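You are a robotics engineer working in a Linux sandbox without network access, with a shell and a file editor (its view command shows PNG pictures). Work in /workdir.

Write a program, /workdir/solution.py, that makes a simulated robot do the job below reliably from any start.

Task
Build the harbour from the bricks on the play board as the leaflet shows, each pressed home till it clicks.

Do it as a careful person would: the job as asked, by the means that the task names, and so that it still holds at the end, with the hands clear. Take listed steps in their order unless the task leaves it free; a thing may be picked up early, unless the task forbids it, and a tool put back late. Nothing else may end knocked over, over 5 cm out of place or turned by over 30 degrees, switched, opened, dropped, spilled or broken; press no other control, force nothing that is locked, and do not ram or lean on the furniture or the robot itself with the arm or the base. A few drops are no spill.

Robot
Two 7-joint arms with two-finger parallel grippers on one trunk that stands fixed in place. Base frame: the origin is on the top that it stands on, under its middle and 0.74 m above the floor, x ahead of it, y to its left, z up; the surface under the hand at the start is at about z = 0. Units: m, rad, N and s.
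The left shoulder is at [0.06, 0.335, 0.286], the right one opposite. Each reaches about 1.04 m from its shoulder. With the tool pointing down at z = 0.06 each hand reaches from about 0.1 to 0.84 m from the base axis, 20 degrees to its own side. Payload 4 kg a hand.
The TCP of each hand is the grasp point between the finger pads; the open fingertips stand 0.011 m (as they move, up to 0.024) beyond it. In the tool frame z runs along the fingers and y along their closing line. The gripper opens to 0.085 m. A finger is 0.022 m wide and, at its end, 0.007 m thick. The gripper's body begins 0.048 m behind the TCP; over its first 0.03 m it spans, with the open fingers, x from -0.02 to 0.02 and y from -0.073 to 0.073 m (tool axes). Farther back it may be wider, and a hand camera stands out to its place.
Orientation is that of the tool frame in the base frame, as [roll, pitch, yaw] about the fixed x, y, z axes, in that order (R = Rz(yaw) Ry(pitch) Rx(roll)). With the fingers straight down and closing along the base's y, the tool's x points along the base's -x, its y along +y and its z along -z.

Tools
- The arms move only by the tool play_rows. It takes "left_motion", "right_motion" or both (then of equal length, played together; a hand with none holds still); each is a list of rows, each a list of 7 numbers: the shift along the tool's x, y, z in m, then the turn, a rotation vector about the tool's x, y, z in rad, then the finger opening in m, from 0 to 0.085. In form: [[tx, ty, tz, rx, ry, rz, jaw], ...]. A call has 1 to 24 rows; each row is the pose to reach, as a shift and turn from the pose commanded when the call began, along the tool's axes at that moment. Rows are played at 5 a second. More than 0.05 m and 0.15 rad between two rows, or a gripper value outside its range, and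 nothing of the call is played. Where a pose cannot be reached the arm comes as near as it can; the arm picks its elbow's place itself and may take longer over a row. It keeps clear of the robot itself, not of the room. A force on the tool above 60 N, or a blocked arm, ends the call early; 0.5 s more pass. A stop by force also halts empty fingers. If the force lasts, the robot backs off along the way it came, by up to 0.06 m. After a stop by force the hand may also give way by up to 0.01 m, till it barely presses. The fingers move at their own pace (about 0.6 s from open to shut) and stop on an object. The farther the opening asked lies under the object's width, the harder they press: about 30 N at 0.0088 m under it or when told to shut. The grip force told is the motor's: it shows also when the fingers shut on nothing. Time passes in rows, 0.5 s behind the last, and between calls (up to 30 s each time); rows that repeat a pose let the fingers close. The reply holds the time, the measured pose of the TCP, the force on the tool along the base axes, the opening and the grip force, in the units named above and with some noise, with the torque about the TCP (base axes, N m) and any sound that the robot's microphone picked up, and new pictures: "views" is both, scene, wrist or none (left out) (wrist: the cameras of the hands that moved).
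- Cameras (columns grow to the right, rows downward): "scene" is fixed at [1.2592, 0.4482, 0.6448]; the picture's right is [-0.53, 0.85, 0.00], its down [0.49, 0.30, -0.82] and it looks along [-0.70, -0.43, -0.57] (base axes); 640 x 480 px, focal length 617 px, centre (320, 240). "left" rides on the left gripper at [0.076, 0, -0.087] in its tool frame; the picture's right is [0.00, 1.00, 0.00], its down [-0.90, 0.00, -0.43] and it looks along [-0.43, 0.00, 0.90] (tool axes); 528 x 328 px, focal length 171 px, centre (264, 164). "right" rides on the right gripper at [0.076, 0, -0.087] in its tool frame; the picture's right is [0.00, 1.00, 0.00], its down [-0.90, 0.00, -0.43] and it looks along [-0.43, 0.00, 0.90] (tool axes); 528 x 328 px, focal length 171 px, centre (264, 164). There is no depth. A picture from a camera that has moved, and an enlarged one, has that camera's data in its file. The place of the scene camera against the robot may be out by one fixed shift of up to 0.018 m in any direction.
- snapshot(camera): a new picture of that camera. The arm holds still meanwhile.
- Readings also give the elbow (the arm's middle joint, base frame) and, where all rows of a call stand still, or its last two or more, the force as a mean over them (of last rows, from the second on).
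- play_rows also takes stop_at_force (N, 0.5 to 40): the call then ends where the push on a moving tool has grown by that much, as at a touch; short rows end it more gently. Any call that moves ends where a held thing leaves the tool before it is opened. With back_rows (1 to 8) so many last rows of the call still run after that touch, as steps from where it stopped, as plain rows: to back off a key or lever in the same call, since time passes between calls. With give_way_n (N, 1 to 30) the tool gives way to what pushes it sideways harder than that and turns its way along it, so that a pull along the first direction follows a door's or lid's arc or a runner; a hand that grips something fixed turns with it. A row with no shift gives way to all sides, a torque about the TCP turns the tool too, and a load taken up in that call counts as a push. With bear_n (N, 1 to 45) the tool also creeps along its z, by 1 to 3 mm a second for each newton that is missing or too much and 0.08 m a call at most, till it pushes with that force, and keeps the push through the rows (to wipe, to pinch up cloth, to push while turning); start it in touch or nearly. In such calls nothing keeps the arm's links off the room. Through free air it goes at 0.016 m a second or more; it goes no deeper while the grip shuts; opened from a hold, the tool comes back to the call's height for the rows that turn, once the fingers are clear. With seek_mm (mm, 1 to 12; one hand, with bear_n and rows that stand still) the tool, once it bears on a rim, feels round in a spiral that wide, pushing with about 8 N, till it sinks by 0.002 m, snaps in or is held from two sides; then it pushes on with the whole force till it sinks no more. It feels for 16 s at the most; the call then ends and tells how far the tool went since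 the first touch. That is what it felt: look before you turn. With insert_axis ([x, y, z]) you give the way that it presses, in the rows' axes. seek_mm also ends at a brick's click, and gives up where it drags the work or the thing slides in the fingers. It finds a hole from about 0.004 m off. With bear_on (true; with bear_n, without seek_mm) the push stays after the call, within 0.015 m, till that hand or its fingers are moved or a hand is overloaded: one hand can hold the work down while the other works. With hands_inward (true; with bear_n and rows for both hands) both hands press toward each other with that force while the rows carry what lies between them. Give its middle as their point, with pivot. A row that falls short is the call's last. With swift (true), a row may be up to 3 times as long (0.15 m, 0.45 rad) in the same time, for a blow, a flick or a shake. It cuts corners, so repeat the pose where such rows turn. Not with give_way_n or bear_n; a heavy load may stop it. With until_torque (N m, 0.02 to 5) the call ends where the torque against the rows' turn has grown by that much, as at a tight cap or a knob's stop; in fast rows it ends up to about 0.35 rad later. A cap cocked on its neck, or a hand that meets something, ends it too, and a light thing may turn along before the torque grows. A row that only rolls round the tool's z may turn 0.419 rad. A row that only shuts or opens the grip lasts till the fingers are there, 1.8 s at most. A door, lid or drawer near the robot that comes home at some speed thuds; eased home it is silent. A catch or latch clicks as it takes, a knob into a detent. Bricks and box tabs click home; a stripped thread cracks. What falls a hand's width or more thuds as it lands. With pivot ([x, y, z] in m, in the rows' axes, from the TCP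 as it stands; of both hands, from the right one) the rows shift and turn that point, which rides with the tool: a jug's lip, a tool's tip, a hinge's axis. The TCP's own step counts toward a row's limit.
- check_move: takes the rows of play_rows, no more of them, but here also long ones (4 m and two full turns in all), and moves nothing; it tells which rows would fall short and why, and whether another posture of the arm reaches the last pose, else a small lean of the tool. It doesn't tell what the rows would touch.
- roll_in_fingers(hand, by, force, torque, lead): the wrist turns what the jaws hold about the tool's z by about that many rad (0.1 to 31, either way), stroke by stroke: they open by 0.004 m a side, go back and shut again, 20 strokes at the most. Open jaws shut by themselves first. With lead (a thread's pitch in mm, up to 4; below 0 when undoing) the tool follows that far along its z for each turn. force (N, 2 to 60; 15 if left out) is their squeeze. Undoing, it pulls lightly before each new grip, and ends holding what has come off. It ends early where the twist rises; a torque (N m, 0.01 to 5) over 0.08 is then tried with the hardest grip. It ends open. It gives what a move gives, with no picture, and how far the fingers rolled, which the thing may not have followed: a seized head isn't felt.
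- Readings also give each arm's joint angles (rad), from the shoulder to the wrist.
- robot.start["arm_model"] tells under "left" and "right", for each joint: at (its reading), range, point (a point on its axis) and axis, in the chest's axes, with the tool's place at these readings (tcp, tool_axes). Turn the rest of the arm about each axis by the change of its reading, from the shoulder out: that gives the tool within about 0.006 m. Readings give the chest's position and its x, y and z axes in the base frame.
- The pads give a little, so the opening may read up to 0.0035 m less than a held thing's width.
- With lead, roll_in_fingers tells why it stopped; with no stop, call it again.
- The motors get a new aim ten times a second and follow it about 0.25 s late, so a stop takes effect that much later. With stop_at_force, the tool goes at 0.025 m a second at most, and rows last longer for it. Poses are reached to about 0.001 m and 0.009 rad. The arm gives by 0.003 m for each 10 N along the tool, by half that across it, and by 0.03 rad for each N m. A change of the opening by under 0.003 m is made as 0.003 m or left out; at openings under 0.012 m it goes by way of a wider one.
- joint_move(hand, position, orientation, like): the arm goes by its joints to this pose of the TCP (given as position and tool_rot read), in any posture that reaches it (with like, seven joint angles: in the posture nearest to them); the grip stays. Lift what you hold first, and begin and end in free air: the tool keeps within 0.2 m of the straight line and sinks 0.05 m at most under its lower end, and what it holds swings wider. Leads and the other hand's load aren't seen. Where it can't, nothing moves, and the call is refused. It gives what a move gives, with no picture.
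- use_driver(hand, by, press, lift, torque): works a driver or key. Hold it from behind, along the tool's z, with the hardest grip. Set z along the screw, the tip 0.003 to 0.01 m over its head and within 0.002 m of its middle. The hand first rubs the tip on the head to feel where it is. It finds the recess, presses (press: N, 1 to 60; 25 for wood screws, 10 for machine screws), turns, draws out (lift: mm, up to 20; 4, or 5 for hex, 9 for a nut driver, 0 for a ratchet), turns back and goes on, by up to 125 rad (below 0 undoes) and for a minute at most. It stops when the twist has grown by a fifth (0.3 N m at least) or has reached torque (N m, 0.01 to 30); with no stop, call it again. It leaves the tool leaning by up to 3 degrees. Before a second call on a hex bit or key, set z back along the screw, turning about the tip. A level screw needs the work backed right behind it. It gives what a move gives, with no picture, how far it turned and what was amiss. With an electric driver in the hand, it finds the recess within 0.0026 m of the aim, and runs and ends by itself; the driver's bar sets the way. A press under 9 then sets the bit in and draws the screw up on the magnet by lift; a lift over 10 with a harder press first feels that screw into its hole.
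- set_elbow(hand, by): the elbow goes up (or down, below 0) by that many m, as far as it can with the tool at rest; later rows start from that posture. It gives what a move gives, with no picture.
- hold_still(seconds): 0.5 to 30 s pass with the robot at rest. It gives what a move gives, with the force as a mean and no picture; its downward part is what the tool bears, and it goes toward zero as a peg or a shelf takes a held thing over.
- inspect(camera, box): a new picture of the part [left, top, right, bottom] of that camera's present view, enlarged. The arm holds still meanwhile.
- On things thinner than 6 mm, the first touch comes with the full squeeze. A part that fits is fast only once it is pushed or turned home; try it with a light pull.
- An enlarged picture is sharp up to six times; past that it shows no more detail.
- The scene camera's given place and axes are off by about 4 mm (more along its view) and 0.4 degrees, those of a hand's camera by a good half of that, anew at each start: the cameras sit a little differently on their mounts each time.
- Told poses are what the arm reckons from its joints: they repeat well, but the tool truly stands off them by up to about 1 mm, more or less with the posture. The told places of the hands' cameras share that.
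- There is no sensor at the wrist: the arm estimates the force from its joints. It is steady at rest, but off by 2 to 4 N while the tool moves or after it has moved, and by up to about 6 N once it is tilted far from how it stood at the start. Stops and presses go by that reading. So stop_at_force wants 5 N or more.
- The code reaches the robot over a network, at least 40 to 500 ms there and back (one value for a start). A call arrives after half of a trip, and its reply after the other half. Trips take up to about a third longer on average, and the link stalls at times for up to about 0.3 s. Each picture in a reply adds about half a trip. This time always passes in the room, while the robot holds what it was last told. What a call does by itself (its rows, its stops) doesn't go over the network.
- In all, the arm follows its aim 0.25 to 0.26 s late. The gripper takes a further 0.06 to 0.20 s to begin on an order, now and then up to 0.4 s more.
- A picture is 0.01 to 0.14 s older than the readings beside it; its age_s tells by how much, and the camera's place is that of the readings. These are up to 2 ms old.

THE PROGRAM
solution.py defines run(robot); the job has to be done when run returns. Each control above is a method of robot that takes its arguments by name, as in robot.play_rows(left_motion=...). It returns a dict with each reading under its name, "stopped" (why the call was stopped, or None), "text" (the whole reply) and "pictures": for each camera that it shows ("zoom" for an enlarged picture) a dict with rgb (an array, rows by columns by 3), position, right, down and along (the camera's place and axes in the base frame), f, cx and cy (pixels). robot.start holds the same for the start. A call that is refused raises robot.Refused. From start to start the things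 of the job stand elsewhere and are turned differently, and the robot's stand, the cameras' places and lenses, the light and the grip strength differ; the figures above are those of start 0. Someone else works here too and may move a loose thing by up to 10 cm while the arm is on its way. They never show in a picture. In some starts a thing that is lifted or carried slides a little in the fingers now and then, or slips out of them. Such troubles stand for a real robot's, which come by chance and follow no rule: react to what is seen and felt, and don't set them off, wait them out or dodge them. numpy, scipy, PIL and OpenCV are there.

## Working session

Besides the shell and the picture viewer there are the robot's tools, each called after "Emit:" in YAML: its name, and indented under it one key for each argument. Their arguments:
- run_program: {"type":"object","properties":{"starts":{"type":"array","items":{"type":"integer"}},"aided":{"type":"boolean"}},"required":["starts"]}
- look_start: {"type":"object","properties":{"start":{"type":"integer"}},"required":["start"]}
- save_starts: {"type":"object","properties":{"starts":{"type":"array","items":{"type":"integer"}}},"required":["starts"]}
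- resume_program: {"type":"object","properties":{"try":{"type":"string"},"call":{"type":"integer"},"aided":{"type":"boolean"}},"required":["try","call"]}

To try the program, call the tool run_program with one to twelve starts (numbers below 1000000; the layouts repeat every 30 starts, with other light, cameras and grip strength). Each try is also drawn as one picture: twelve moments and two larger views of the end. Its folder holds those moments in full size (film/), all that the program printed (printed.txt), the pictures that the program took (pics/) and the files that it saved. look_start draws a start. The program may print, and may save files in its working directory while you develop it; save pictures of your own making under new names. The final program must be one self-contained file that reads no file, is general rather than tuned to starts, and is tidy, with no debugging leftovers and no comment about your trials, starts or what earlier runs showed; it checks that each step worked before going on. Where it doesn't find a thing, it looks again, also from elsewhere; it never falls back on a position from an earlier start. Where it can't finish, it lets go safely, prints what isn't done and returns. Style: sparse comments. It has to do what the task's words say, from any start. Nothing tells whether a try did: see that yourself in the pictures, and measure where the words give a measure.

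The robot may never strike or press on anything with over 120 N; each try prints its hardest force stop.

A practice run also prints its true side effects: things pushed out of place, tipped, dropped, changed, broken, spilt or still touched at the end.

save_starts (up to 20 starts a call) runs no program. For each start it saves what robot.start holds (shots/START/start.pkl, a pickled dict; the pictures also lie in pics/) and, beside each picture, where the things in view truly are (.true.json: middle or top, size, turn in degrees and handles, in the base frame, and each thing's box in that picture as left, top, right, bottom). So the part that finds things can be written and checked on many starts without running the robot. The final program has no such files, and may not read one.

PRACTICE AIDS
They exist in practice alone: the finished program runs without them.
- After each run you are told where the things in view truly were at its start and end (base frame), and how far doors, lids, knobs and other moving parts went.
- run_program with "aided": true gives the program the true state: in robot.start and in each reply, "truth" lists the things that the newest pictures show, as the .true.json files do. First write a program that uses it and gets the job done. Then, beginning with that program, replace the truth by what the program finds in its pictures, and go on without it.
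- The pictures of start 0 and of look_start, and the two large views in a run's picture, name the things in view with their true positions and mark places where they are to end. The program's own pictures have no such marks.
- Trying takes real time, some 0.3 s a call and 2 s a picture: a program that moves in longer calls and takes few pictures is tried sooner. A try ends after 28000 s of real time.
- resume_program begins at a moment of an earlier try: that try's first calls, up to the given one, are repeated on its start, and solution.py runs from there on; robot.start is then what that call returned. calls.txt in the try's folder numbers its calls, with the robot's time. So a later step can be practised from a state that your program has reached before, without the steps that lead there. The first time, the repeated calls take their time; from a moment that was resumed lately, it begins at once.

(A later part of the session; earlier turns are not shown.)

```bash
cd /workdir; cat src/c_find.py
```

```text
# ---------------------------------------------------------------- finding the board, the plate and the bricks

PLATE_HALF = np.array([6, 4]) * PITCH


def disc(radius):
    return cv2.getStructuringElement(cv2.MORPH_ELLIPSE, (2 * max(1, round(radius)) + 1,) * 2)


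def patches(mask):
    """The connected parts of a mask, largest first."""
    count, labels, stats, _ = cv2.connectedComponentsWithStats(mask.astype(np.uint8))
    return [labels == k for k in sorted(range(1, count), key=lambda k: -stats[k, cv2.CC_STAT_AREA])[:30]]


class Board:
    """The play board; its x runs across it, away from the robot, and its y along it to the left."""

    def __init__(self, points):
        centre, size, angle = cv2.minAreaRect(points[:, :2].astype(np.float32))
        across = angle * DEG + (np.pi / 2 if size[0] > size[1] else 0)
        across += np.pi * (np.cos(across) * centre[0] + np.sin(across) * centre[1] < 0)
        self.pose = frame(turn(across * Z), (*centre, 0))
        self.half = np.sort(size) / 2

    def point(self, x, y, z=0.0):
        return apply(self.pose, (x, y, z))

    def inset(self, points):
        """How far points lie inside the board's edge."""
        return (self.half - np.abs(apply(inverse(self.pose), points)[..., :2])).min(-1)

    def ground(self, points):
        return np.where(self.inset(points) > -3 * MM, BOARD_TOP, 0)

    def mask(self, view, near=0.0, far=0.0, right=0.0, left=0.0):
        """The pixels that show the board, with these margins."""
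        pixels = plane_grid(*(np.arange(0.0, n, 2) for n in view.size), 0)[..., :2]
        local = apply(inverse(self.pose), view.at_height(pixels, BOARD_TOP))[..., :2]
        inside = ((local > -self.half - (near, right)) & (local < self.half + (far, left))).all(-1)
        return cv2.resize(inside.astype(np.uint8), tuple(view.size), interpolation=cv2.INTER_NEAREST)


def board_in_scene(view):
    """The patch of wood that the blue plate lies on, or None."""
    grid = plane_grid(np.arange(-0.3, 1.14, 3 * MM), np.arange(-1.0, 1.1, 3 * MM), BOARD_TOP)
    rgb = view.sample(view.rgb, view.project(grid)) * view.shows(grid)[..., None]
    log = np.log(cv2.GaussianBlur(rgb, (0, 0), 1) + 0.016)
    tones = np.stack([log[..., 0] - log[..., 1], log[..., 2] - log[..., 1], log[..., 1]], -1)
    blue = (tones[..., 1] > 0.3) & (tones[..., 1] - tones[..., 0] > 0.45)
    for patch in patches(cv2.morphologyEx(blue.astype(np.uint8), cv2.MORPH_CLOSE, disc(1)))[:3]:
        plate = cv2.dilate(patch.astype(np.uint8), disc(2))
        ring = (cv2.dilate(plate, disc(9)) > cv2.dilate(plate, disc(2))) & (tones[..., 0] > 0)
        if not ring.any():
            continue
        off = tones - np.median(tones[ring], 0)
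        wood = (np.abs(off[..., 0]) < 0.09) & (np.abs(off[..., 1]) < 0.17) & (off[..., 2] > -0.35)
        for part in patches(cv2.morphologyEx(wood.astype(np.uint8) | plate, cv2.MORPH_OPEN, disc(4))):
            if (part & patch).any():
                board = Board(grid[part])
                if 0.1 < board.half[0] < 0.25 and 0.3 < board.half[1] < 0.5:
                    return board
    return None


def board_in_views(views, rough):
    """The board's outline from balanced pictures taken above it."""
    grid = apply(rough.pose, plane_grid(*(np.arange(-h - 0.04, h + 0.04, 2 * MM) for h in rough.half), BOARD_TOP))
    nearest, wood = np.full(grid.shape[:2], np.inf), np.zeros(grid.shape[:2], np.uint8)
    for view in views:
        far = np.where(view.shows(grid), np.linalg.norm(grid - view.eye, axis=-1), np.inf)
        seen = view.sample(view.colour('wood').astype(np.float32), view.project(grid)) > 0.5
        wood, nearest = np.where(far < nearest, seen, wood), np.minimum(far, nearest)
    parts = patches(cv2.morphologyEx(wood, cv2.MORPH_OPEN, disc(6)))
    parts = [grid[part] for part in parts if np.mean(rough.inset(grid[part]) > 0.02) > 0.5]
    if not parts:
        return rough
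    board = Board(np.vstack(parts))
    return board if np.abs(board.half - rough.half).max() < 0.04 else rough


def level(T, height):
    return frame(turn(heading(T) * Z), (T[0, 3], T[1, 3], height))


def plate_by_colour(view, near, yaw):
    """Where the plate's rectangle covers most blue and least ground, within a quarter turn of this heading."""
    step, reach = 2 * MM, 130
    ticks = np.arange(-reach, reach + 1) * step
    grid = plane_grid(near[0] + ticks, near[1] + ticks, BOARD_TOP + THIN)
    votes = view.colour('blue').astype(np.float32) - view.colour('wood', 'mat')
    votes = view.sample(votes, view.project(grid)) * view.shows(grid).astype(np.float32)
    window = plane_grid(ticks[70:-70], ticks[70:-70], 0)
    area, pose = 30e-4, None
    for R in (turn((yaw + angle * DEG) * Z) for angle in range(-90, 90, 3)):
        inside = (np.abs(window @ R)[..., :2] < PLATE_HALF).all(-1).astype(np.float32)
        score = cv2.filter2D(votes, -1, inside, borderType=cv2.BORDER_CONSTANT) * step ** 2
        if score.max() > area:
            area, pose = score.max(), frame(R, grid.reshape(-1, 3)[score.argmax()] - THIN * Z)
    return pose


def plate_mismatch(view, T):
    """The area in which a view shows ground where the plate should be, or blue beside it."""
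    local = plane_grid(*(np.arange(-h - 0.04, h + 0.04, 2 * MM) for h in PLATE_HALF), THIN)
    inset, grid = (PLATE_HALF - np.abs(local[..., :2])).min(-1), apply(T, local)
    ground, blue = (view.sample(view.colour(*names).astype(np.float32), view.project(grid)) > 0.5
                    for names in (('wood', 'mat'), ('blue',)))
    beside = view.sample(view.mask_of(hull_of('base').moved(T).corners, 4).astype(np.float32), view.project(grid)) == 0
    return (view.shows(grid) & (ground & (inset > 4 * MM) | blue & beside)).sum() * (2 * MM) ** 2


def fit_plate(view, model, T, point, blockers=()):
    """Fits the plate, with what is built on it, round a point; the pose given has to be right to half a stud."""
    T, prior = level(T, BOARD_TOP), spread([0.01, 0.01, 0.001], [0.003, 0.003, 0.1])
    fine = max(1.0, 0.3 * MM / view.pixel_size(point))
    fit = refine([view], model, T, prior, fine * np.array([3, 2.5, 2, 1.5, 1.5, 1.5]), blockers)
    if fit.support > 0.7:
        return fit
    pixel = max(0.7 * MM, view.pixel_size(point))
    crop = view.crop(point, min(0.12, 200 * view.pixel_size(point)), pixel)
    matcher, tries = Matcher(crop, np.zeros_like(crop.usable), round(7 * MM / pixel)), []
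    for yaw in np.array([0, -1.5, 1.5, -3, 3, -5, 5]) * DEG:
        turned = frame(turn(yaw * Z), point - turn(yaw * Z) @ point) @ T
        score, found = matcher.best(model, turned, blockers, point)
        seen = crop.project(point + (found - turned)[:3, 3])
        tries.append((score, shifted(turned, crop.at_height(seen, point[2]) - point)))
    found = max(tries, key=lambda t: t[0])[1]
    other = refine([view], model, found, prior, fine * np.array([4, 3, 3, 2.5, 2, 2, 1.5, 1.5, 1.5]), blockers)
    return max(fit, other, key=lambda f: f.support)


def locate_plate(view, model, guesses, blockers):
    """The plate's pose from a view of all of it; the guesses may be out by whole studs."""
    def climb(fit):
        steps = [fit.pose @ frame(None, step * PITCH) for step in box((-1, 0, 1), (-1, 0, 1), [0]) if step.any()]
        other = max((judge([view], model, T, blockers) for T in steps), key=lambda f: f.evidence)
        return climb(other) if other.evidence > fit.evidence and other.support > 0.3 else fit

    def fitted(T):
        return fit_plate(view, model, T, apply(T, THIN * Z), blockers)

    return fitted(max((climb(fitted(T)) for T in guesses), key=lambda f: f.evidence).pose)


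def covered_studs(view, model, T):
    """The tops of the studs that ought to be in sight but are not seen."""
    edges, tops = Edges(view, model, T), apply(T, model.studs + (STUD_HEIGHT + MM) * Z)
    own = (np.linalg.norm(edges.points - tops[:, None], axis=-1) < STUD_RADIUS) & edges.hole
    return tops[(own.sum(1) > 5) & (own @ edges.hits() < 0.3 * own.sum(1))]


HUES = {'red': ('red', 'orange'), 'grey': ('grey', 'white', 'black'), 'white': ('white', 'grey')}
GLARE = {'red': ('white', 'pink'), 'orange': ('white', 'pink'), 'yellow': ('white',), 'green': ('white', 'mat')}
FAMILIES = (('red', 'orange'), ('yellow',), ('green',), ('black', 'grey', 'white'))
KINDS = Counter(step[:2] for step in DESIGN)


def family_of(colour):
    return next(family for family in FAMILIES if colour in family)


def colour_of(view, shape, T, blockers=()):
    """The colour of a brick at this pose, and how much of its outline that colour's family fills."""
    inside = cv2.erode(view.mask_of(apply(T, model_of(shape).corners)), disc(1)) & view.usable
    for solid in blockers:
        inside &= 1 - view.mask_of(solid.corners, 2)
    if inside.sum() < 30:
        return None, 0

    def share(*names):
        return view.colour(*names)[inside > 0].mean()

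    # Glare whitens a brick, so a hue or darkness outweighs white and grey.
    weights = {'white': 1, 'grey': 1, 'black': 2.5}
    colours = sorted(c for c, s in KINDS if s == shape)
    colour = max(colours, key=lambda c: share(*HUES.get(c, [c])) * weights.get(c, 4))
    if colour == 'orange' and share('orange') < share('red'):
        return None, 0
    return colour, min(share(*family_of(colour), *GLARE.get(colour, ())), 4 * share(*family_of(colour)))


def fills(fit, filled):
    """Whether there is colour enough within an outline; clear edges make up for glare."""
    return filled > (0.25 if fit.support > 0.75 else 0.5)


@lru_cache(None)
def attitudes(shape, stage):
    """Turns to try for a brick: flat, tilted over an edge, or leaning and lying on another face."""
    length, _, _, quarters = SHAPES[shape]
    yaws = [turn(a * DEG * Z) for a in np.arange(0, 360, 30 / length)]
    unlike = yaws[:3 * length * quarters]
    if stage == 0:
        return unlike
    tilted = [turn(a * DEG * way) @ R for a in ((13, 26) if stage == 1 else (34,)) for way in circle(8) for R in unlike]
    return tilted if stage == 1 else tilted + [R @ facing_down(face) for face in lying_faces(shape) for R in yaws]


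@lru_cache(None)
def all_attitudes(shape):
    tilts = [turn(a * way) for a in np.arange(0, 181, 12) * DEG for way in circle(round(1 + 29 * np.sin(a)))]
    yaws = [turn(a * DEG * Z) for a in np.arange(0, 90 * SHAPES[shape][3], 11.25)]
    return (np.array(tilts)[:, None] @ np.array(yaws)).reshape(-1, 3, 3)


def poses_on_floor(view, pixel, floor, shape, stage):
    model = model_of(shape)
    for R in attitudes(shape, stage):
        rise = model.centre[2] - 3 * MM if stage == 1 else -((model.corners - model.centre) @ R[2]).min()
        yield frame(R, view.at_height(pixel, floor + rise) - R @ model.centre)


def poses_by_outline(crop, mask, distance, shape):
    """The poses, however turned and at about this distance, in which a shape has most nearly the outline of a mask."""
    model, ways, turns = model_of(shape), circle(24)[:, :2], all_attitudes(shape)
    points = (model.outline - model.centre) @ turns.transpose(0, 2, 1)
    extents = (points[..., :2] / (distance + points[..., 2:]) @ ways.T).max(1)
    seen = ((np.argwhere(mask)[:, ::-1] - crop.centre) @ ways.T).max(0) / crop.f
    middles, seen_middle = extents @ ways / 12, seen @ ways / 12
    extents, seen = extents - middles @ ways.T, seen - ways @ seen_middle
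    scales = (extents @ seen / (extents ** 2).sum(1)).clip(0.85, 1.4)
    for k in np.argsort(np.linalg.norm(scales[:, None] * extents - seen, axis=1))[:300]:
        centre = distance / scales[k] * np.r_[seen_middle - scales[k] * middles[k], 1]
        yield crop.pose @ frame(turns[k], centre - turns[k] @ model.centre)


def has_room(model, T, board, blockers):
    """Whether a brick in this pose is not sunk into the ground or into another."""
    points = apply(T, np.vstack([model.samples[:, :3], model.centre]))
    ground = BOARD_TOP if board.inset(points).min() > 0 else 0
    return min([points[:, 2].min() - ground] + [solid.distance(points).min() for solid in blockers]) > -6 * MM


def settle(view, shape, T, board, blockers=()):
    """The exact pose of a loose brick from a near one; flat on the board if it is close to that."""
    model = model_of(shape)
    centre = apply(T, model.centre)
    pixel = max(0.3 * MM, 0.8 * view.pixel_size(centre))
    crop = view.crop(centre, model.radius + 10 * MM, pixel)
    reaches = [max(1.5, 1.6 * MM / pixel * 0.8 ** k) for k in range(9)]
    prior = spread([0.01, 0.01, 0.003], 0.2)
    fit = refine([crop], model, T, prior, reaches, blockers)
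    if 0.35 < fit.support < 0.7:
        starts = [shifted(fit.pose, by * unit(centre - view.eye)) for by in np.array([-20, -10, 10, 20]) * MM]
        others = [refine([crop], model, P, prior, reaches[:1] * 3 + reaches, blockers) for P in starts]
        others = [f for f in others if f.support > fit.support + 0.1 and has_room(model, f.pose, board, blockers)]
        fit = max([fit] + others, key=lambda f: f.support)
    flat = level(fit.pose, BOARD_TOP)
    ray = fit.pose[:3, 3] - view.eye
    low = abs(fit.pose[2, 3] - BOARD_TOP) < -0.02 * ray[2]
    if low and tilt(fit.pose) < 7 * DEG and board.inset(flat[:3, 3]) > -3 * MM:
        flat[:3, 3] = view.eye + ray * (BOARD_TOP - view.eye[2]) / ray[2]
        other = refine([crop], model, flat, spread([0.01, 0.01, 0.0003], [0.002, 0.002, 0.2]), reaches[3:], blockers)
        if other.support > fit.support - 0.05:
            other.pose = level(other.pose, BOARD_TOP)
            return other
    return fit


def floors(view, pixel, board, supports):
    """The heights at which a brick that shows at this pixel may rest."""
    tops, covered = set(), False
    for solid in supports:
        top = solid.corners[:, 2].max()
        inside = -solid.distance(view.at_height(pixel, top + 10 * MM) - 12 * MM * Z)
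        tops |= {round(top, 3)} if inside > -6 * MM else set()
        covered |= inside > MM
    ground = [BOARD_TOP if board.inset(view.at_height(pixel, 20 * MM)) > -25 * MM else 0]
    return sorted(tops, reverse=True) + ground * (not covered)


def spill(view, mask, model, T):
    """How much of a narrow band round a brick's outline is in the mask as well."""
    outline = view.mask_of(apply(T, model.outline), 2)
    return mask[cv2.dilate(outline, disc(3)) > outline].mean()


def recognise(view, point, stages, odds, board, blockers):
    """The brick that shows near a point, or None.

    Each stage lists shapes with poses to try; the odds weigh the kinds that the brick may be of.
    """
    crop = view.crop(point, 68 * MM, 0.8 * MM)
    mask = crop.colour(*family_of(min(odds)[0]))
    matcher = Matcher(crop, mask, 10)
    found = []
    for stage, shapes in enumerate(stages):
        for shape, poses, count in shapes:
            model = model_of(shape)
            tries = sorted((matcher.best(model, T, blockers) for T in poses), key=lambda t: -t[0])
            for _, T in tries[:count]:
                prior = spread([0.01, 0.01, 0.004], 0.25 if tilt(T) > DEG else [0.08, 0.08, 0.25])
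                fit = refine([crop], model, T, prior, (4, 3, 3, 2, 2, 1.5), blockers)
                colour, filled = colour_of(crop, shape, fit.pose, blockers)
                if fills(fit, filled) and fit.share > 0.6 and has_room(model, fit.pose, board, blockers):
                    spilt = spill(crop, mask, model, fit.pose)
                    likely = odds.get((colour, shape), 0.5) * (1 if tilt(fit.pose) < 45 * DEG else 0.7)
                    found.append((fit.evidence * (1 - spilt) * filled * likely, fit, shape, spilt))
        if found:
            _, fit, shape, spilt = max(found, key=lambda f: f[0])
            on_board = board.inset(fit.pose[:3, 3]) > 12 * MM and tilt(fit.pose) < 5 * DEG
            if fit.support > 0.62 and spilt < 0.1 and (stage or on_board):
                break
    if not found:
        return None
    fit = settle(view, shape, fit.pose, board, blockers)
    colour, filled = colour_of(crop, shape, fit.pose, blockers)
    note('   seen', len(stages), round(point[2], 3), colour, shape, f't{tilt(fit.pose) / DEG:.0f} s{fit.support:.2f} h{fit.holes:.2f} f{filled:.2f} p{spilt:.2f}', fit.pose[:3, 3]) if fit.support > 0.45 and (fit.support < 0.7 or spilt > 0.2) else 0  #D
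    if fit.support < 0.45 + 0.4 * spilt + 0.08 * (fit.holes < 0.4) or not fills(fit, filled):
        return None
    return Brick(colour, shape, fit.pose, fit.support)


def blobs(view, board, known, afield=0.0, covered=()):
    """Patches of brick colours on or beside the board that no known brick explains: (family, mask)."""
    free = np.ones_like(view.usable)
    for brick in known:
        if view.pixel_size(brick.centre) > 0:
            free &= 1 - view.mask_of(apply(brick.pose, brick.model.outline), 2.5 * MM / view.pixel_size(brick.centre))
    for stud in covered:
        if not any(brick.hull.hides(stud[None], view.eye, 0)[0] for brick in known):
            free |= view.mask_of(stud + 13 * MM * circle(8))
    size = view.pixel_size(view.at_height(view.size / 2, BOARD_TOP))
    found = []
    for family in FAMILIES:
        # The leaflet stands near the board's near edge, and the grey counter near its left one.
        mask = board.mask(view, 0.022 + afield, 0.06, 0.06, 0.038 if 'grey' in family else 0.06) & free
        mask &= view.colour(*family)
        mask = cv2.morphologyEx(mask, cv2.MORPH_CLOSE, disc(1.2 * MM / size))
        parts = patches(cv2.morphologyEx(mask, cv2.MORPH_OPEN, disc(2.5 * MM / size)))
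        found += [(family, part) for part in parts if 1.8e-4 < part.sum() * size ** 2 < 90e-4]
    return found


def middle(mask):
    return np.argwhere(mask).mean(0)[::-1]


def whole_patch(view, pixels, colour, known):
    """The patch of a colour that these pixels are part of, also where it lies over bricks of other colours."""
    mask = view.colour(*(family_of(colour) if colour in ('grey', 'white') else [colour]))
    for brick in known:
        if brick.colour in HUES.get(colour, [colour]) and view.pixel_size(brick.centre) > 0:
            mask &= 1 - view.mask_of(apply(brick.pose, brick.model.outline), 1)
    u, v = np.rint(pixels).astype(int).clip(0, view.size - 1).T
    return next((part for part in patches(cv2.morphologyEx(mask, cv2.MORPH_OPEN, disc(2))) if part[v, u].any()), None)


def readings(view, family, blob, board, known, supports):
    """Bricks that a patch of colour may show, each with the odds of its kind; the plainest readings come first."""
    seeds, pixels = [middle(blob)], np.argwhere(blob)[:, ::-1].astype(np.float32)
    place = view.at_height(seeds[0], 20 * MM)
    if len(pixels) * view.pixel_size(place) ** 2 > 14e-4:
        seeds += list(cv2.kmeans(pixels, 2, None, (cv2.TERM_CRITERIA_MAX_ITER, 10, 0), 2, 0)[2])
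    blockers = [brick.body for brick in known if np.linalg.norm(brick.centre - place) < 0.1]
    missing = KINDS - Counter(brick.kind for brick in known)
    odds = {kind: 1 if kind in missing else 0.7 for kind in KINDS if kind[0] in family}
    for seed, floor in [(seed, floor) for seed in seeds for floor in floors(view, seed, board, supports)]:
        stages = [[(shape, poses_on_floor(view, seed, floor, shape, stage), 6 if stage or shape == 'round' else 2)
                   for shape in sorted({shape for _, shape in odds})] for stage in range(3)]
        yield recognise(view, view.at_height(seed, floor + 11 * MM), stages, odds, board, blockers), odds
    # When few bricks are missing, one of them may have fallen and lie anyhow.
    for colour, shape in sorted(missing.keys() & odds.keys()) if len(missing) <= 3 else ():
        crop = view.crop(place, 75 * MM, 0.8 * MM)
        patch = whole_patch(crop, crop.project(view.at_height(pixels, 20 * MM)), colour, known)
        if patch is not None:
            stages = [[(shape, poses_by_outline(crop, patch, np.linalg.norm(place - view.eye), shape), 20)]]
            yield recognise(view, crop.at_height(middle(patch), 35 * MM), stages, odds, board, blockers), odds


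def explain(view, family, blob, board, known, supports):
    """The brick that best accounts for a patch of colour, or None."""
    best, most = None, 0
    for brick, odds in readings(view, family, blob, board, known, supports):
        if brick and all(other.hull.distance(brick.centre) > 0 for other in known):
            outline = view.mask_of(apply(brick.pose, brick.model.outline), 1.5 * MM / view.pixel_size(brick.centre))
            explained, upright = outline[blob].mean(), tilt(brick.pose) < 45 * DEG
            score = explained * (brick.support - 0.3) * (1 if upright else 0.75) * odds.get(brick.kind, 0)
            if score > most:
                best, most = brick, score
            if explained > 0.85 and brick.support > (0.6 if tilt(brick.pose) < 5 * DEG else 0.72):
                break
    return best


def new_bricks(view, board, known, supports, afield=0.0, covered=()):
    """The bricks that a picture shows whole, other than the known ones."""
    border = cv2.erode(view.usable, disc(2), borderValue=0) == 0
    found, queue = [], blobs(view, board, known, afield, covered)
    while queue:
        family, blob = queue.pop(0)
        brick = None if border[blob].any() else explain(view, family, blob, board, known + found, supports)
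        if brick:
            found.append(brick)
            rest = blobs(view, board, known + found, afield, covered)
            queue += [(other, part) for other, part in rest if other == family and (part & blob).any()]
    return found


def fit_held(view, shape, tool, hold, fingers_there):
    """The pose of a brick between the pads, where it may have slid and swivelled since it was last seen."""
    model, T = model_of(shape), tool @ inverse(hold)
    view = View(view.rgb, view.pose, view.f, view.centre)
    centre = apply(T, model.centre)
    crop = view.crop(centre, model.radius + 14 * MM, 0.3 * MM)
    spin = 0.3 if shape == 'round' else 0.025
    prior = spread([4 * MM, 0.8 * MM, 3 * MM], [0.025, 0.12, spin], tool)
    reaches = (6, 5, 4, 3, 2.5, 2, 2, 1.5, 1.5)
    best = refine([crop], model, T, prior, reaches, fingers_there)
    if best.support > 0.7:
        return best
    coarse = view.crop(centre, model.radius + 22 * MM, 0.6 * MM)
    matcher, tries = Matcher(coarse, np.zeros_like(coarse.usable), 20), []
    yaws = range(-30, 60, 15) if shape == 'round' else (0,)
    for pitch, sunk, yaw in product(range(-40, 41, 10), (-4, 0, 4, 8), yaws):
        R = turn(pitch * DEG * tool[:3, 1]) @ T[:3, :3] @ turn(yaw * DEG * Z)
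        tries.append(matcher.best(model, frame(R, centre + sunk * MM * tool[:3, 2] - R @ model.centre), fingers_there))
    for _, T in sorted(tries, key=lambda t: -t[0])[:4]:
        fit = refine([crop], model, T, prior, reaches, fingers_there)
        if fit.evidence > best.evidence:
            best = fit
    return best
```

```bash
cd /workdir; cat src/e_plan.py
```

```text
# ---------------------------------------------------------------- planning

HOVER = 36 * MM
STAGING = 10


class Bundle:
    """Solids stacked for quick tests."""

    def __init__(self, solids):
        self.corners, self.planes = (np.stack([np.resize(a, (max(map(len, arrays)), a.shape[1])) for a in arrays])
                                     for arrays in ([s.corners for s in solids], [s.planes for s in solids]))


@lru_cache(None)
def empty_hand(millimetres):
    return Bundle(fingers(millimetres) + [PALM] + HOUSING)


def hand_body(opening, load=None):
    if load is None:
        return empty_hand(round(opening / MM))
    return Bundle(fingers(round(opening / MM)) + [PALM] + HOUSING + [load])


def surroundings(board):
    """Room to keep free beside the board: the counter with what stands on it, and the leaflet."""
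    x, y = board.half
    return [Solid(apply(board.pose, corners)) for corners in (
        box((-x - 0.5, 0.058), (y + 0.058, y + 0.4), (-0.1, 0.183)),
        box((-x - 0.5, 0.03), (y + 0.135, y + 0.4), (0, 0.45)),
        np.vstack([box((-x - 0.3, -x - 0.02), (-0.29, 0.29), [0]), box((-x - 0.3, -x - 0.13), (-0.29, 0.29), [0.31])]))]


def column(place, radius, low, high):
    return Solid(np.vstack([radius * circle(8) + (*place[:2], z) for z in (low, high)]))


class Space:
    """What a hand has to keep clear of: small things, fixtures and the ground."""

    def __init__(self, board, things, fixtures):
        self.board, self.count = board, len(things)
        self.solids = Bundle(things + fixtures)
        self.middles = self.solids.corners.mean(1)[:, :2]

    def gaps(self, body, T, lifts=np.zeros(1)):
        """Least distances to the three, for each of the lifts."""
        near = np.linalg.norm(self.middles - T[:2, 3], axis=1) < 0.24
        near[self.count:] = True
        corners, planes = self.solids.corners[near], self.solids.planes[near]
        own_corners, own_planes = apply(T, body.corners), body.planes @ inverse(T)

        def beyond(planes, corners, sign):
            distance = corners.transpose(1, 0, 2) @ planes[..., :3].reshape(-1, 3).T
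            distance = distance.min(0).reshape(len(corners), *planes.shape[:2]) + planes[..., 3]
            return (distance + sign * lifts[:, None, None, None] * planes[..., 2]).max(-1)

        gap = np.maximum(beyond(planes, own_corners, 1).swapaxes(1, 2), beyond(own_planes, corners, -1)).min(-1)
        points = np.vstack([*own_corners, *(own_corners[:2] + np.roll(own_corners[:2], 4, axis=1)) / 2])
        split = near[:self.count].sum()
        return (gap[:, :split].min(1, initial=1), gap[:, split:].min(1),
                (points[:, 2] - self.board.ground(points)).min() + lifts)

    def crowding(self, body, T):
        """Zero with room to spare, infinite if the body would touch something."""
        things, fixtures, ground = np.ravel(self.gaps(body, T)) / MM
        if things < 1.5 or fixtures < 0 or ground < 0.8:
            return np.inf
        return 0.4 * max(0, 6 - things) + 0.1 * max(0, 15 - fixtures) + 0.5 * max(0, 3 - ground)


def route(hand, goal, space, body, low):
    """Poses that lead the hand to the goal, clear of everything; with low, no higher than that needs."""
    start, spin = hand.pose, hand.spin_to(goal)
    way = goal[:3, 3] - start[:3, 3]
    rest = rotvec(start[:3, :3].T @ turn(-spin * Z) @ goal[:3, :3])
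    length, turning = np.linalg.norm(way[:2]), abs(spin) + np.linalg.norm(rest)
    lifts = np.arange(0, 0.36, 0.008)
    best = None
    for begin, end in ((0, 1), (0.5, 1), (0, 0.5)):
        shares = np.linspace(0, 1, 2 + int(max(length / 0.025, turning / (end - begin) / 0.26)))
        floor = np.full_like(shares, min(start[2, 3], goal[2, 3])) if low else start[2, 3] + shares * way[2]
        poses, heights = [], []
        for share, z in zip(shares, floor):
            t = np.clip((share - begin) / (end - begin), 0, 1)
            T = frame(turn(t * spin * Z) @ start[:3, :3] @ turn(t * rest), (*(start[:2, 3] + share * way[:2]), z))
            things, fixtures, ground = space.gaps(body, hand.within_reach(T), lifts)
            free = (things > 10 * MM) & (fixtures > -2 * MM) & (ground > 10 * MM)
            poses.append(T)
            heights.append(z + lifts[free.argmax() if free.any() else np.argmax(np.minimum(things, fixtures))])
        heights[0], heights[-1] = max(heights[0], start[2, 3]), max(heights[-1], goal[2, 3])
        raised = np.mean(heights - floor)
        if best is None or raised < best[0] - 0.015:
            best = raised, poses, np.array(heights), shares * length, floor
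        if best[0] < 0.015:
            break
    _, poses, heights, along, floor = best
    ramps = heights[:, None] - 1.2 * np.maximum(np.abs(along[:, None] - along) - 0.03, 0)
    heights = np.vstack([ramps[heights > floor], floor]).max(0)
    corners = [hand.within_reach(shifted(T, (z - T[2, 3]) * Z)) for T, z in zip(poses, heights)]
    return even_rows([start, *corners, goal], 0.03 if low else 0.042)


def even_rows(corners, step):
    """Rows along a chain of poses, as long as the limits allow, with a row at each sharp corner."""
    fine = [T for a, b in zip(corners, corners[1:]) for T in line(a, b, step / 4)]
    rows, last = [], corners[0]
    for T, after in zip(fine, fine[1:] + fine[-1:]):
        ahead = inverse(last) @ after
        before, beyond = T[:3, 3] - last[:3, 3], after[:3, 3] - T[:3, 3]
        sharp = min(np.linalg.norm(before), np.linalg.norm(beyond)) > MM and unit(before) @ unit(beyond) < 0.6
        if sharp or T is after or np.linalg.norm(ahead[:3, 3]) > step or np.linalg.norm(rotvec(ahead)) > ROW_TURN:
            rows.append(T)
            last = T
    return rows


@dataclass
class Grasp:
    """The hold is the tool's pose in the brick's frame."""
    cost: float
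    hand: Hand
    brick: Brick
    hold: np.ndarray
    width: float
    opening: float

    @property
    def tool(self):
        return self.brick.pose @ self.hold

    @property
    def secure(self):
        return -6 * MM < self.hand.opening - self.width < 4 * MM

    @property
    def load(self):
        return hull_of(self.brick.shape).moved(inverse(self.hold))


def approaches(brick):
    """Turns of the tool in a brick's frame that set the pads on it, each with a cost."""
    down, upright = -brick.pose[2, :3], tilt(brick.pose) < 45 * DEG
    if brick.shape != 'round':
        axes = [X, Y, Z]
    else:
        axes = list(circle(24)[:12]) if upright else [Z, unit(np.cross(Z, down + 1e-3 * X))]
        axes += [X, Y] * int(tilt(brick.pose) > 135 * DEG)
    for closing in axes + [-axis for axis in axes]:
        if abs(closing @ down) > 0.68 or upright and abs(closing[2]) > 0.5:
            continue
        straight = -Z if upright else unit(down - closing * (closing @ down))
        awkward = 25 * (brick.shape == 'slope' and abs(closing[1]) < 0.5)
        if awkward and abs(closing @ down) > 0.4:
            continue
        rolls = (0,) if awkward else (0, 12, -12, 24, -24)
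        for pitch, roll in product((0, 8, -8, 16, -16, 26, -26, 36, -36, 46, -46, 56, -56), rolls):
            z = turn(pitch * DEG * closing) @ straight
            R = np.c_[np.cross(closing, z), closing, z] @ turn(roll * DEG * X)
            yield awkward + abs(roll) * 0.6 + abs(pitch) * 0.06 * upright, R, roll == 0


def turns_to_right(shape, down):
    """How many times a brick that lies with this way down has to be turned over."""
    if down[2] < -0.7:
        return 0
    return 2 if down[2] > 0.5 or shape == '2x6' and abs(down[1]) > 0.7 else 1


def landings(shape, hold):
    """Ways to set a held brick down: turns still to do after it, the face it lies on, its turn as it is let go."""
    model = model_of(shape)
    solid, towards = model.solids[0], hold[:3, 2]
    if shape == 'round':
        faces = [-Z, Z, unit(towards * (1, 1, 0) + 1e-3 * X)]
    else:
        faces = [-Z] + [sign * face for face, sign in product(lying_faces(shape), (1, -1))
                        if (solid.planes[:, :3] @ face * sign).max() > 0.99]
    for face in (face for face in faces if abs(face @ hold[:3, 1]) < 0.45):
        angle = np.arccos(np.clip(face @ towards, -1, 1))
        limit = (27 if face @ hold[:3, 0] > 0 else 57) * DEG
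        axis = unit(np.cross(face, towards))
        short = max(0, angle - limit)
        falls = turn((short + 10 * DEG * (short > 0)) * axis) @ face
        weight = solid.corners.mean(0)
        exits = -(solid.planes @ (*weight, 1)) / np.maximum(solid.planes[:, :3] @ falls, 1e-9)
        if short < 45 * DEG and solid.planes[exits.argmin(), :3] @ face > 0.9:
            yield turns_to_right(shape, face), face, facing_down(turn(short * axis) @ face), short


def seating(hand, seat, hold, width, space):
    """The cost and the tool's pose for pressing a brick in this hold onto its seat."""
    best = np.inf, None
    nx = SHAPES[seat.shape][0]
    grip = apply(hold, (0, 0, fingertip(width) - 6 * MM))
    if lean(hold) > 13 * DEG or np.linalg.norm(grip[:2]) > (7 if nx == 2 else 14) * MM:
        return best
    for quarters in range(0, 4, SHAPES[seat.shape][3]):
        T = seat.pose @ frame(turn(quarters * np.pi / 2 * Z)) @ hold
        cost = max(hand.strain(T), hand.strain(shifted(T, HOVER * Z)))
        if cost < best[0]:
            cost += space.crowding(hand_body(width + 7 * MM), T)
            if cost < best[0]:
                best = cost, T
    return best


def plan_grasp(brick, seat, spaces, limit=np.inf):
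    """The best way to take a brick on its way to the seat (or, with no seat, just to move it), or None."""
    model, ways = brick.model, []
    turns = turns_to_right(brick.shape, -brick.pose[2, :3])
    for cost, R, square in approaches(brick):
        width = np.ptp(model.outline @ R[:, 1])
        centre = model.centre + R[:, 1] * (np.ptp(model.outline @ R[:, 1]) / 2 + (model.outline @ R[:, 1]).min()
                                           - model.centre @ R[:, 1])
        T = brick.pose @ frame(R, centre - fingertip(min(width, WIDE_OPEN)) * R[:, 2])
        if width > 76 * MM or lean(T) > 60 * DEG:
            continue
        cost += 2 * lean(T) ** 2 + 2 * (width > 50 * MM)
        strains = [(hand, hand.strain(T)) for hand in spaces]
        direct = square and seat is not None and lean(R) < 10 * DEG
        for hand, strain in strains:
            if strain < np.inf:
                ways.append((cost + strain + STAGING * (not direct), direct, hand, R, centre, width))
    depths = ((4.6, 0), (2.4, 0.3), (0, 1.5), (-2.5, 4))
    if brick.shape == 'plate':
        depths = ((2.1, 0), (4.6, 1), (1.2, 1.5), (0.2, 4), (-1.2, 12))
    best = None
    for base, direct, hand, R, centre, width in sorted(ways, key=lambda way: way[0]):
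        if base >= limit:
            break
        left = min((landing[0] + landing[3] / 3 for landing in landings(brick.shape, frame(R))), default=np.inf)
        base += STAGING * left * (1.5 if left >= turns > 0 else 1)
        long = np.ptp(model.corners @ R[:, 0]) > 55 * MM and abs(R[2, 0]) < 0.75
        slides = ((0, 0), (4.5, 0.9)) + (((12, 2.4), (22, 4.4)) if long else ((9, 5),) * (brick.shape != 'round'))
        choices = product(depths, slides, (1, -1), ((14, 0), (8, 1.5)))
        options = sorted({(shallow + off + tight, depth, side * slide, gap)
                          for (depth, shallow), (slide, off), side, (gap, tight) in choices})
        for extra, depth, slide, gap in options:
            cost = base + extra
            if cost >= limit:
                break
            hold = frame(R, centre + R @ (slide * MM, 0, depth * MM - fingertip(width)))
            opening, T = min(width + gap * MM, WIDE_OPEN), brick.pose @ hold
            space = spaces[hand]
            worst = min(np.ravel(space.gaps(hand_body(opening), T))) if extra == 0 else 0
            if worst < -16 * MM - 16 * MM * long:
                break
            cost += space.crowding(hand_body(opening), T)
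            if cost < limit:
                closed = space.gaps(hand_body(width), T)[2][0]
                cost += np.inf if closed < 0.5 * MM or hand.strain(T) == np.inf else 0
            if cost < limit and direct:
                cost += min(STAGING, seating(hand, seat, hold, width, space)[0])
            if cost < limit:
                best, limit = Grasp(cost, hand, brick, hold, width, opening), cost
    return best


def resting(model, R, spot):
    """The pose of a brick in this attitude with its lowest point at the spot's height."""
    return frame(R, spot - ((model.outline - model.centre) @ R[2]).min() * Z - R @ model.centre)


def square_holds(shape):
    """The plain holds from straight above."""
    place = model_of(shape).centre + (fingertip(2 * PITCH) - (1.2 if shape == 'plate' else 2.4) * MM) * Z
    return [frame(pointing_down(k * np.pi / 2), place) for k in range(0, 4, min(2, SHAPES[shape][3]))]


def plan_rest(grasp, seat, spaces, board, keep_off):
    """Where to set a held brick down so that it is easy to take again: the tool's pose and the brick's, or None."""
    hand, shape, space = grasp.hand, grasp.brick.shape, spaces[grasp.hand]
    model = model_of(shape)
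    spots = apply(board.pose, plane_grid(*(np.arange(-h, h, 0.02) for h in board.half), BOARD_TOP).reshape(-1, 3))
    spots = spots[board.inset(spots) > model.radius + 0.015]
    things = [Solid(None, planes) for planes in space.solids.planes[:space.count]]
    room = np.min([solid.distance(spots + 4 * MM * Z) for solid in things]
                  + [solid.distance(spots + 4 * MM * Z) - 0.025 for solid in keep_off], 0) - model.radius
    aim = hand.pose[:3, 3] if seat is None else (hand.pose[:3, 3] + seat.centre) / 2
    costs = 6 * np.linalg.norm((spots - aim)[:, :2], axis=1) + 150 * np.maximum(0.03 - room, 0)
    costs += 30 * np.maximum(model.radius + 0.07 - board.inset(spots), 0)
    onward = [] if seat is None else [(taker, hold, seating(taker, seat, hold, 2 * PITCH, spaces[taker])[0])
                                      for taker in spaces for hold in square_holds(shape)]
    onward = [way for way in onward if way[2] < np.inf]
    body, ways = hand_body(min(grasp.width + 10 * MM, WIDE_OPEN)), []
    for turns, face, R, short in landings(shape, grasp.hold):
        for spot, cost in zip(spots[room > 5 * MM], costs[room > 5 * MM]):
            ways += [(cost + STAGING * (turns + short / 3), turns, spot, yaw, R, face) for yaw in range(0, 360, 30)]
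    best, limit, later = None, np.inf, {}
    for cost, turns, spot, yaw, R, face in sorted(ways, key=lambda way: way[0]):
        if cost >= limit:
            break
        T = resting(model, turn(yaw * DEG * Z) @ R, spot) @ grasp.hold
        pose = resting(model, turn(yaw * DEG * Z) @ facing_down(face), spot)
        cost += max(hand.strain(T), hand.strain(shifted(T, 0.04 * Z)))
        if cost < limit and onward and turns == 0:
            after, taker, hold = min(((taker.strain(pose @ hold) + toll, taker, hold) for taker, hold, toll in onward),
                                     key=lambda way: way[0])
            if cost + after < limit:
                after += spaces[taker].crowding(hand_body(46 * MM), pose @ hold)
            cost += min(after, STAGING) - min(way[2] for way in onward)
        if cost < limit:
            T = shifted(T, max(0, 1.5 * MM - space.gaps(body, T)[2][0]) * Z)
            cost += space.crowding(body, T)
        if cost < limit and onward and turns:
            if (yaw, *face) not in later:
                again = plan_grasp(Brick(grasp.brick.colour, shape, pose), seat, spaces, STAGING * (turns + 1.5))
                later[(yaw, *face)] = max(0, again.cost - STAGING * (turns + 0.5)) if again else STAGING
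            cost += later[(yaw, *face)]
        if cost < limit:
            best, limit = (T, pose), cost
    return best
```

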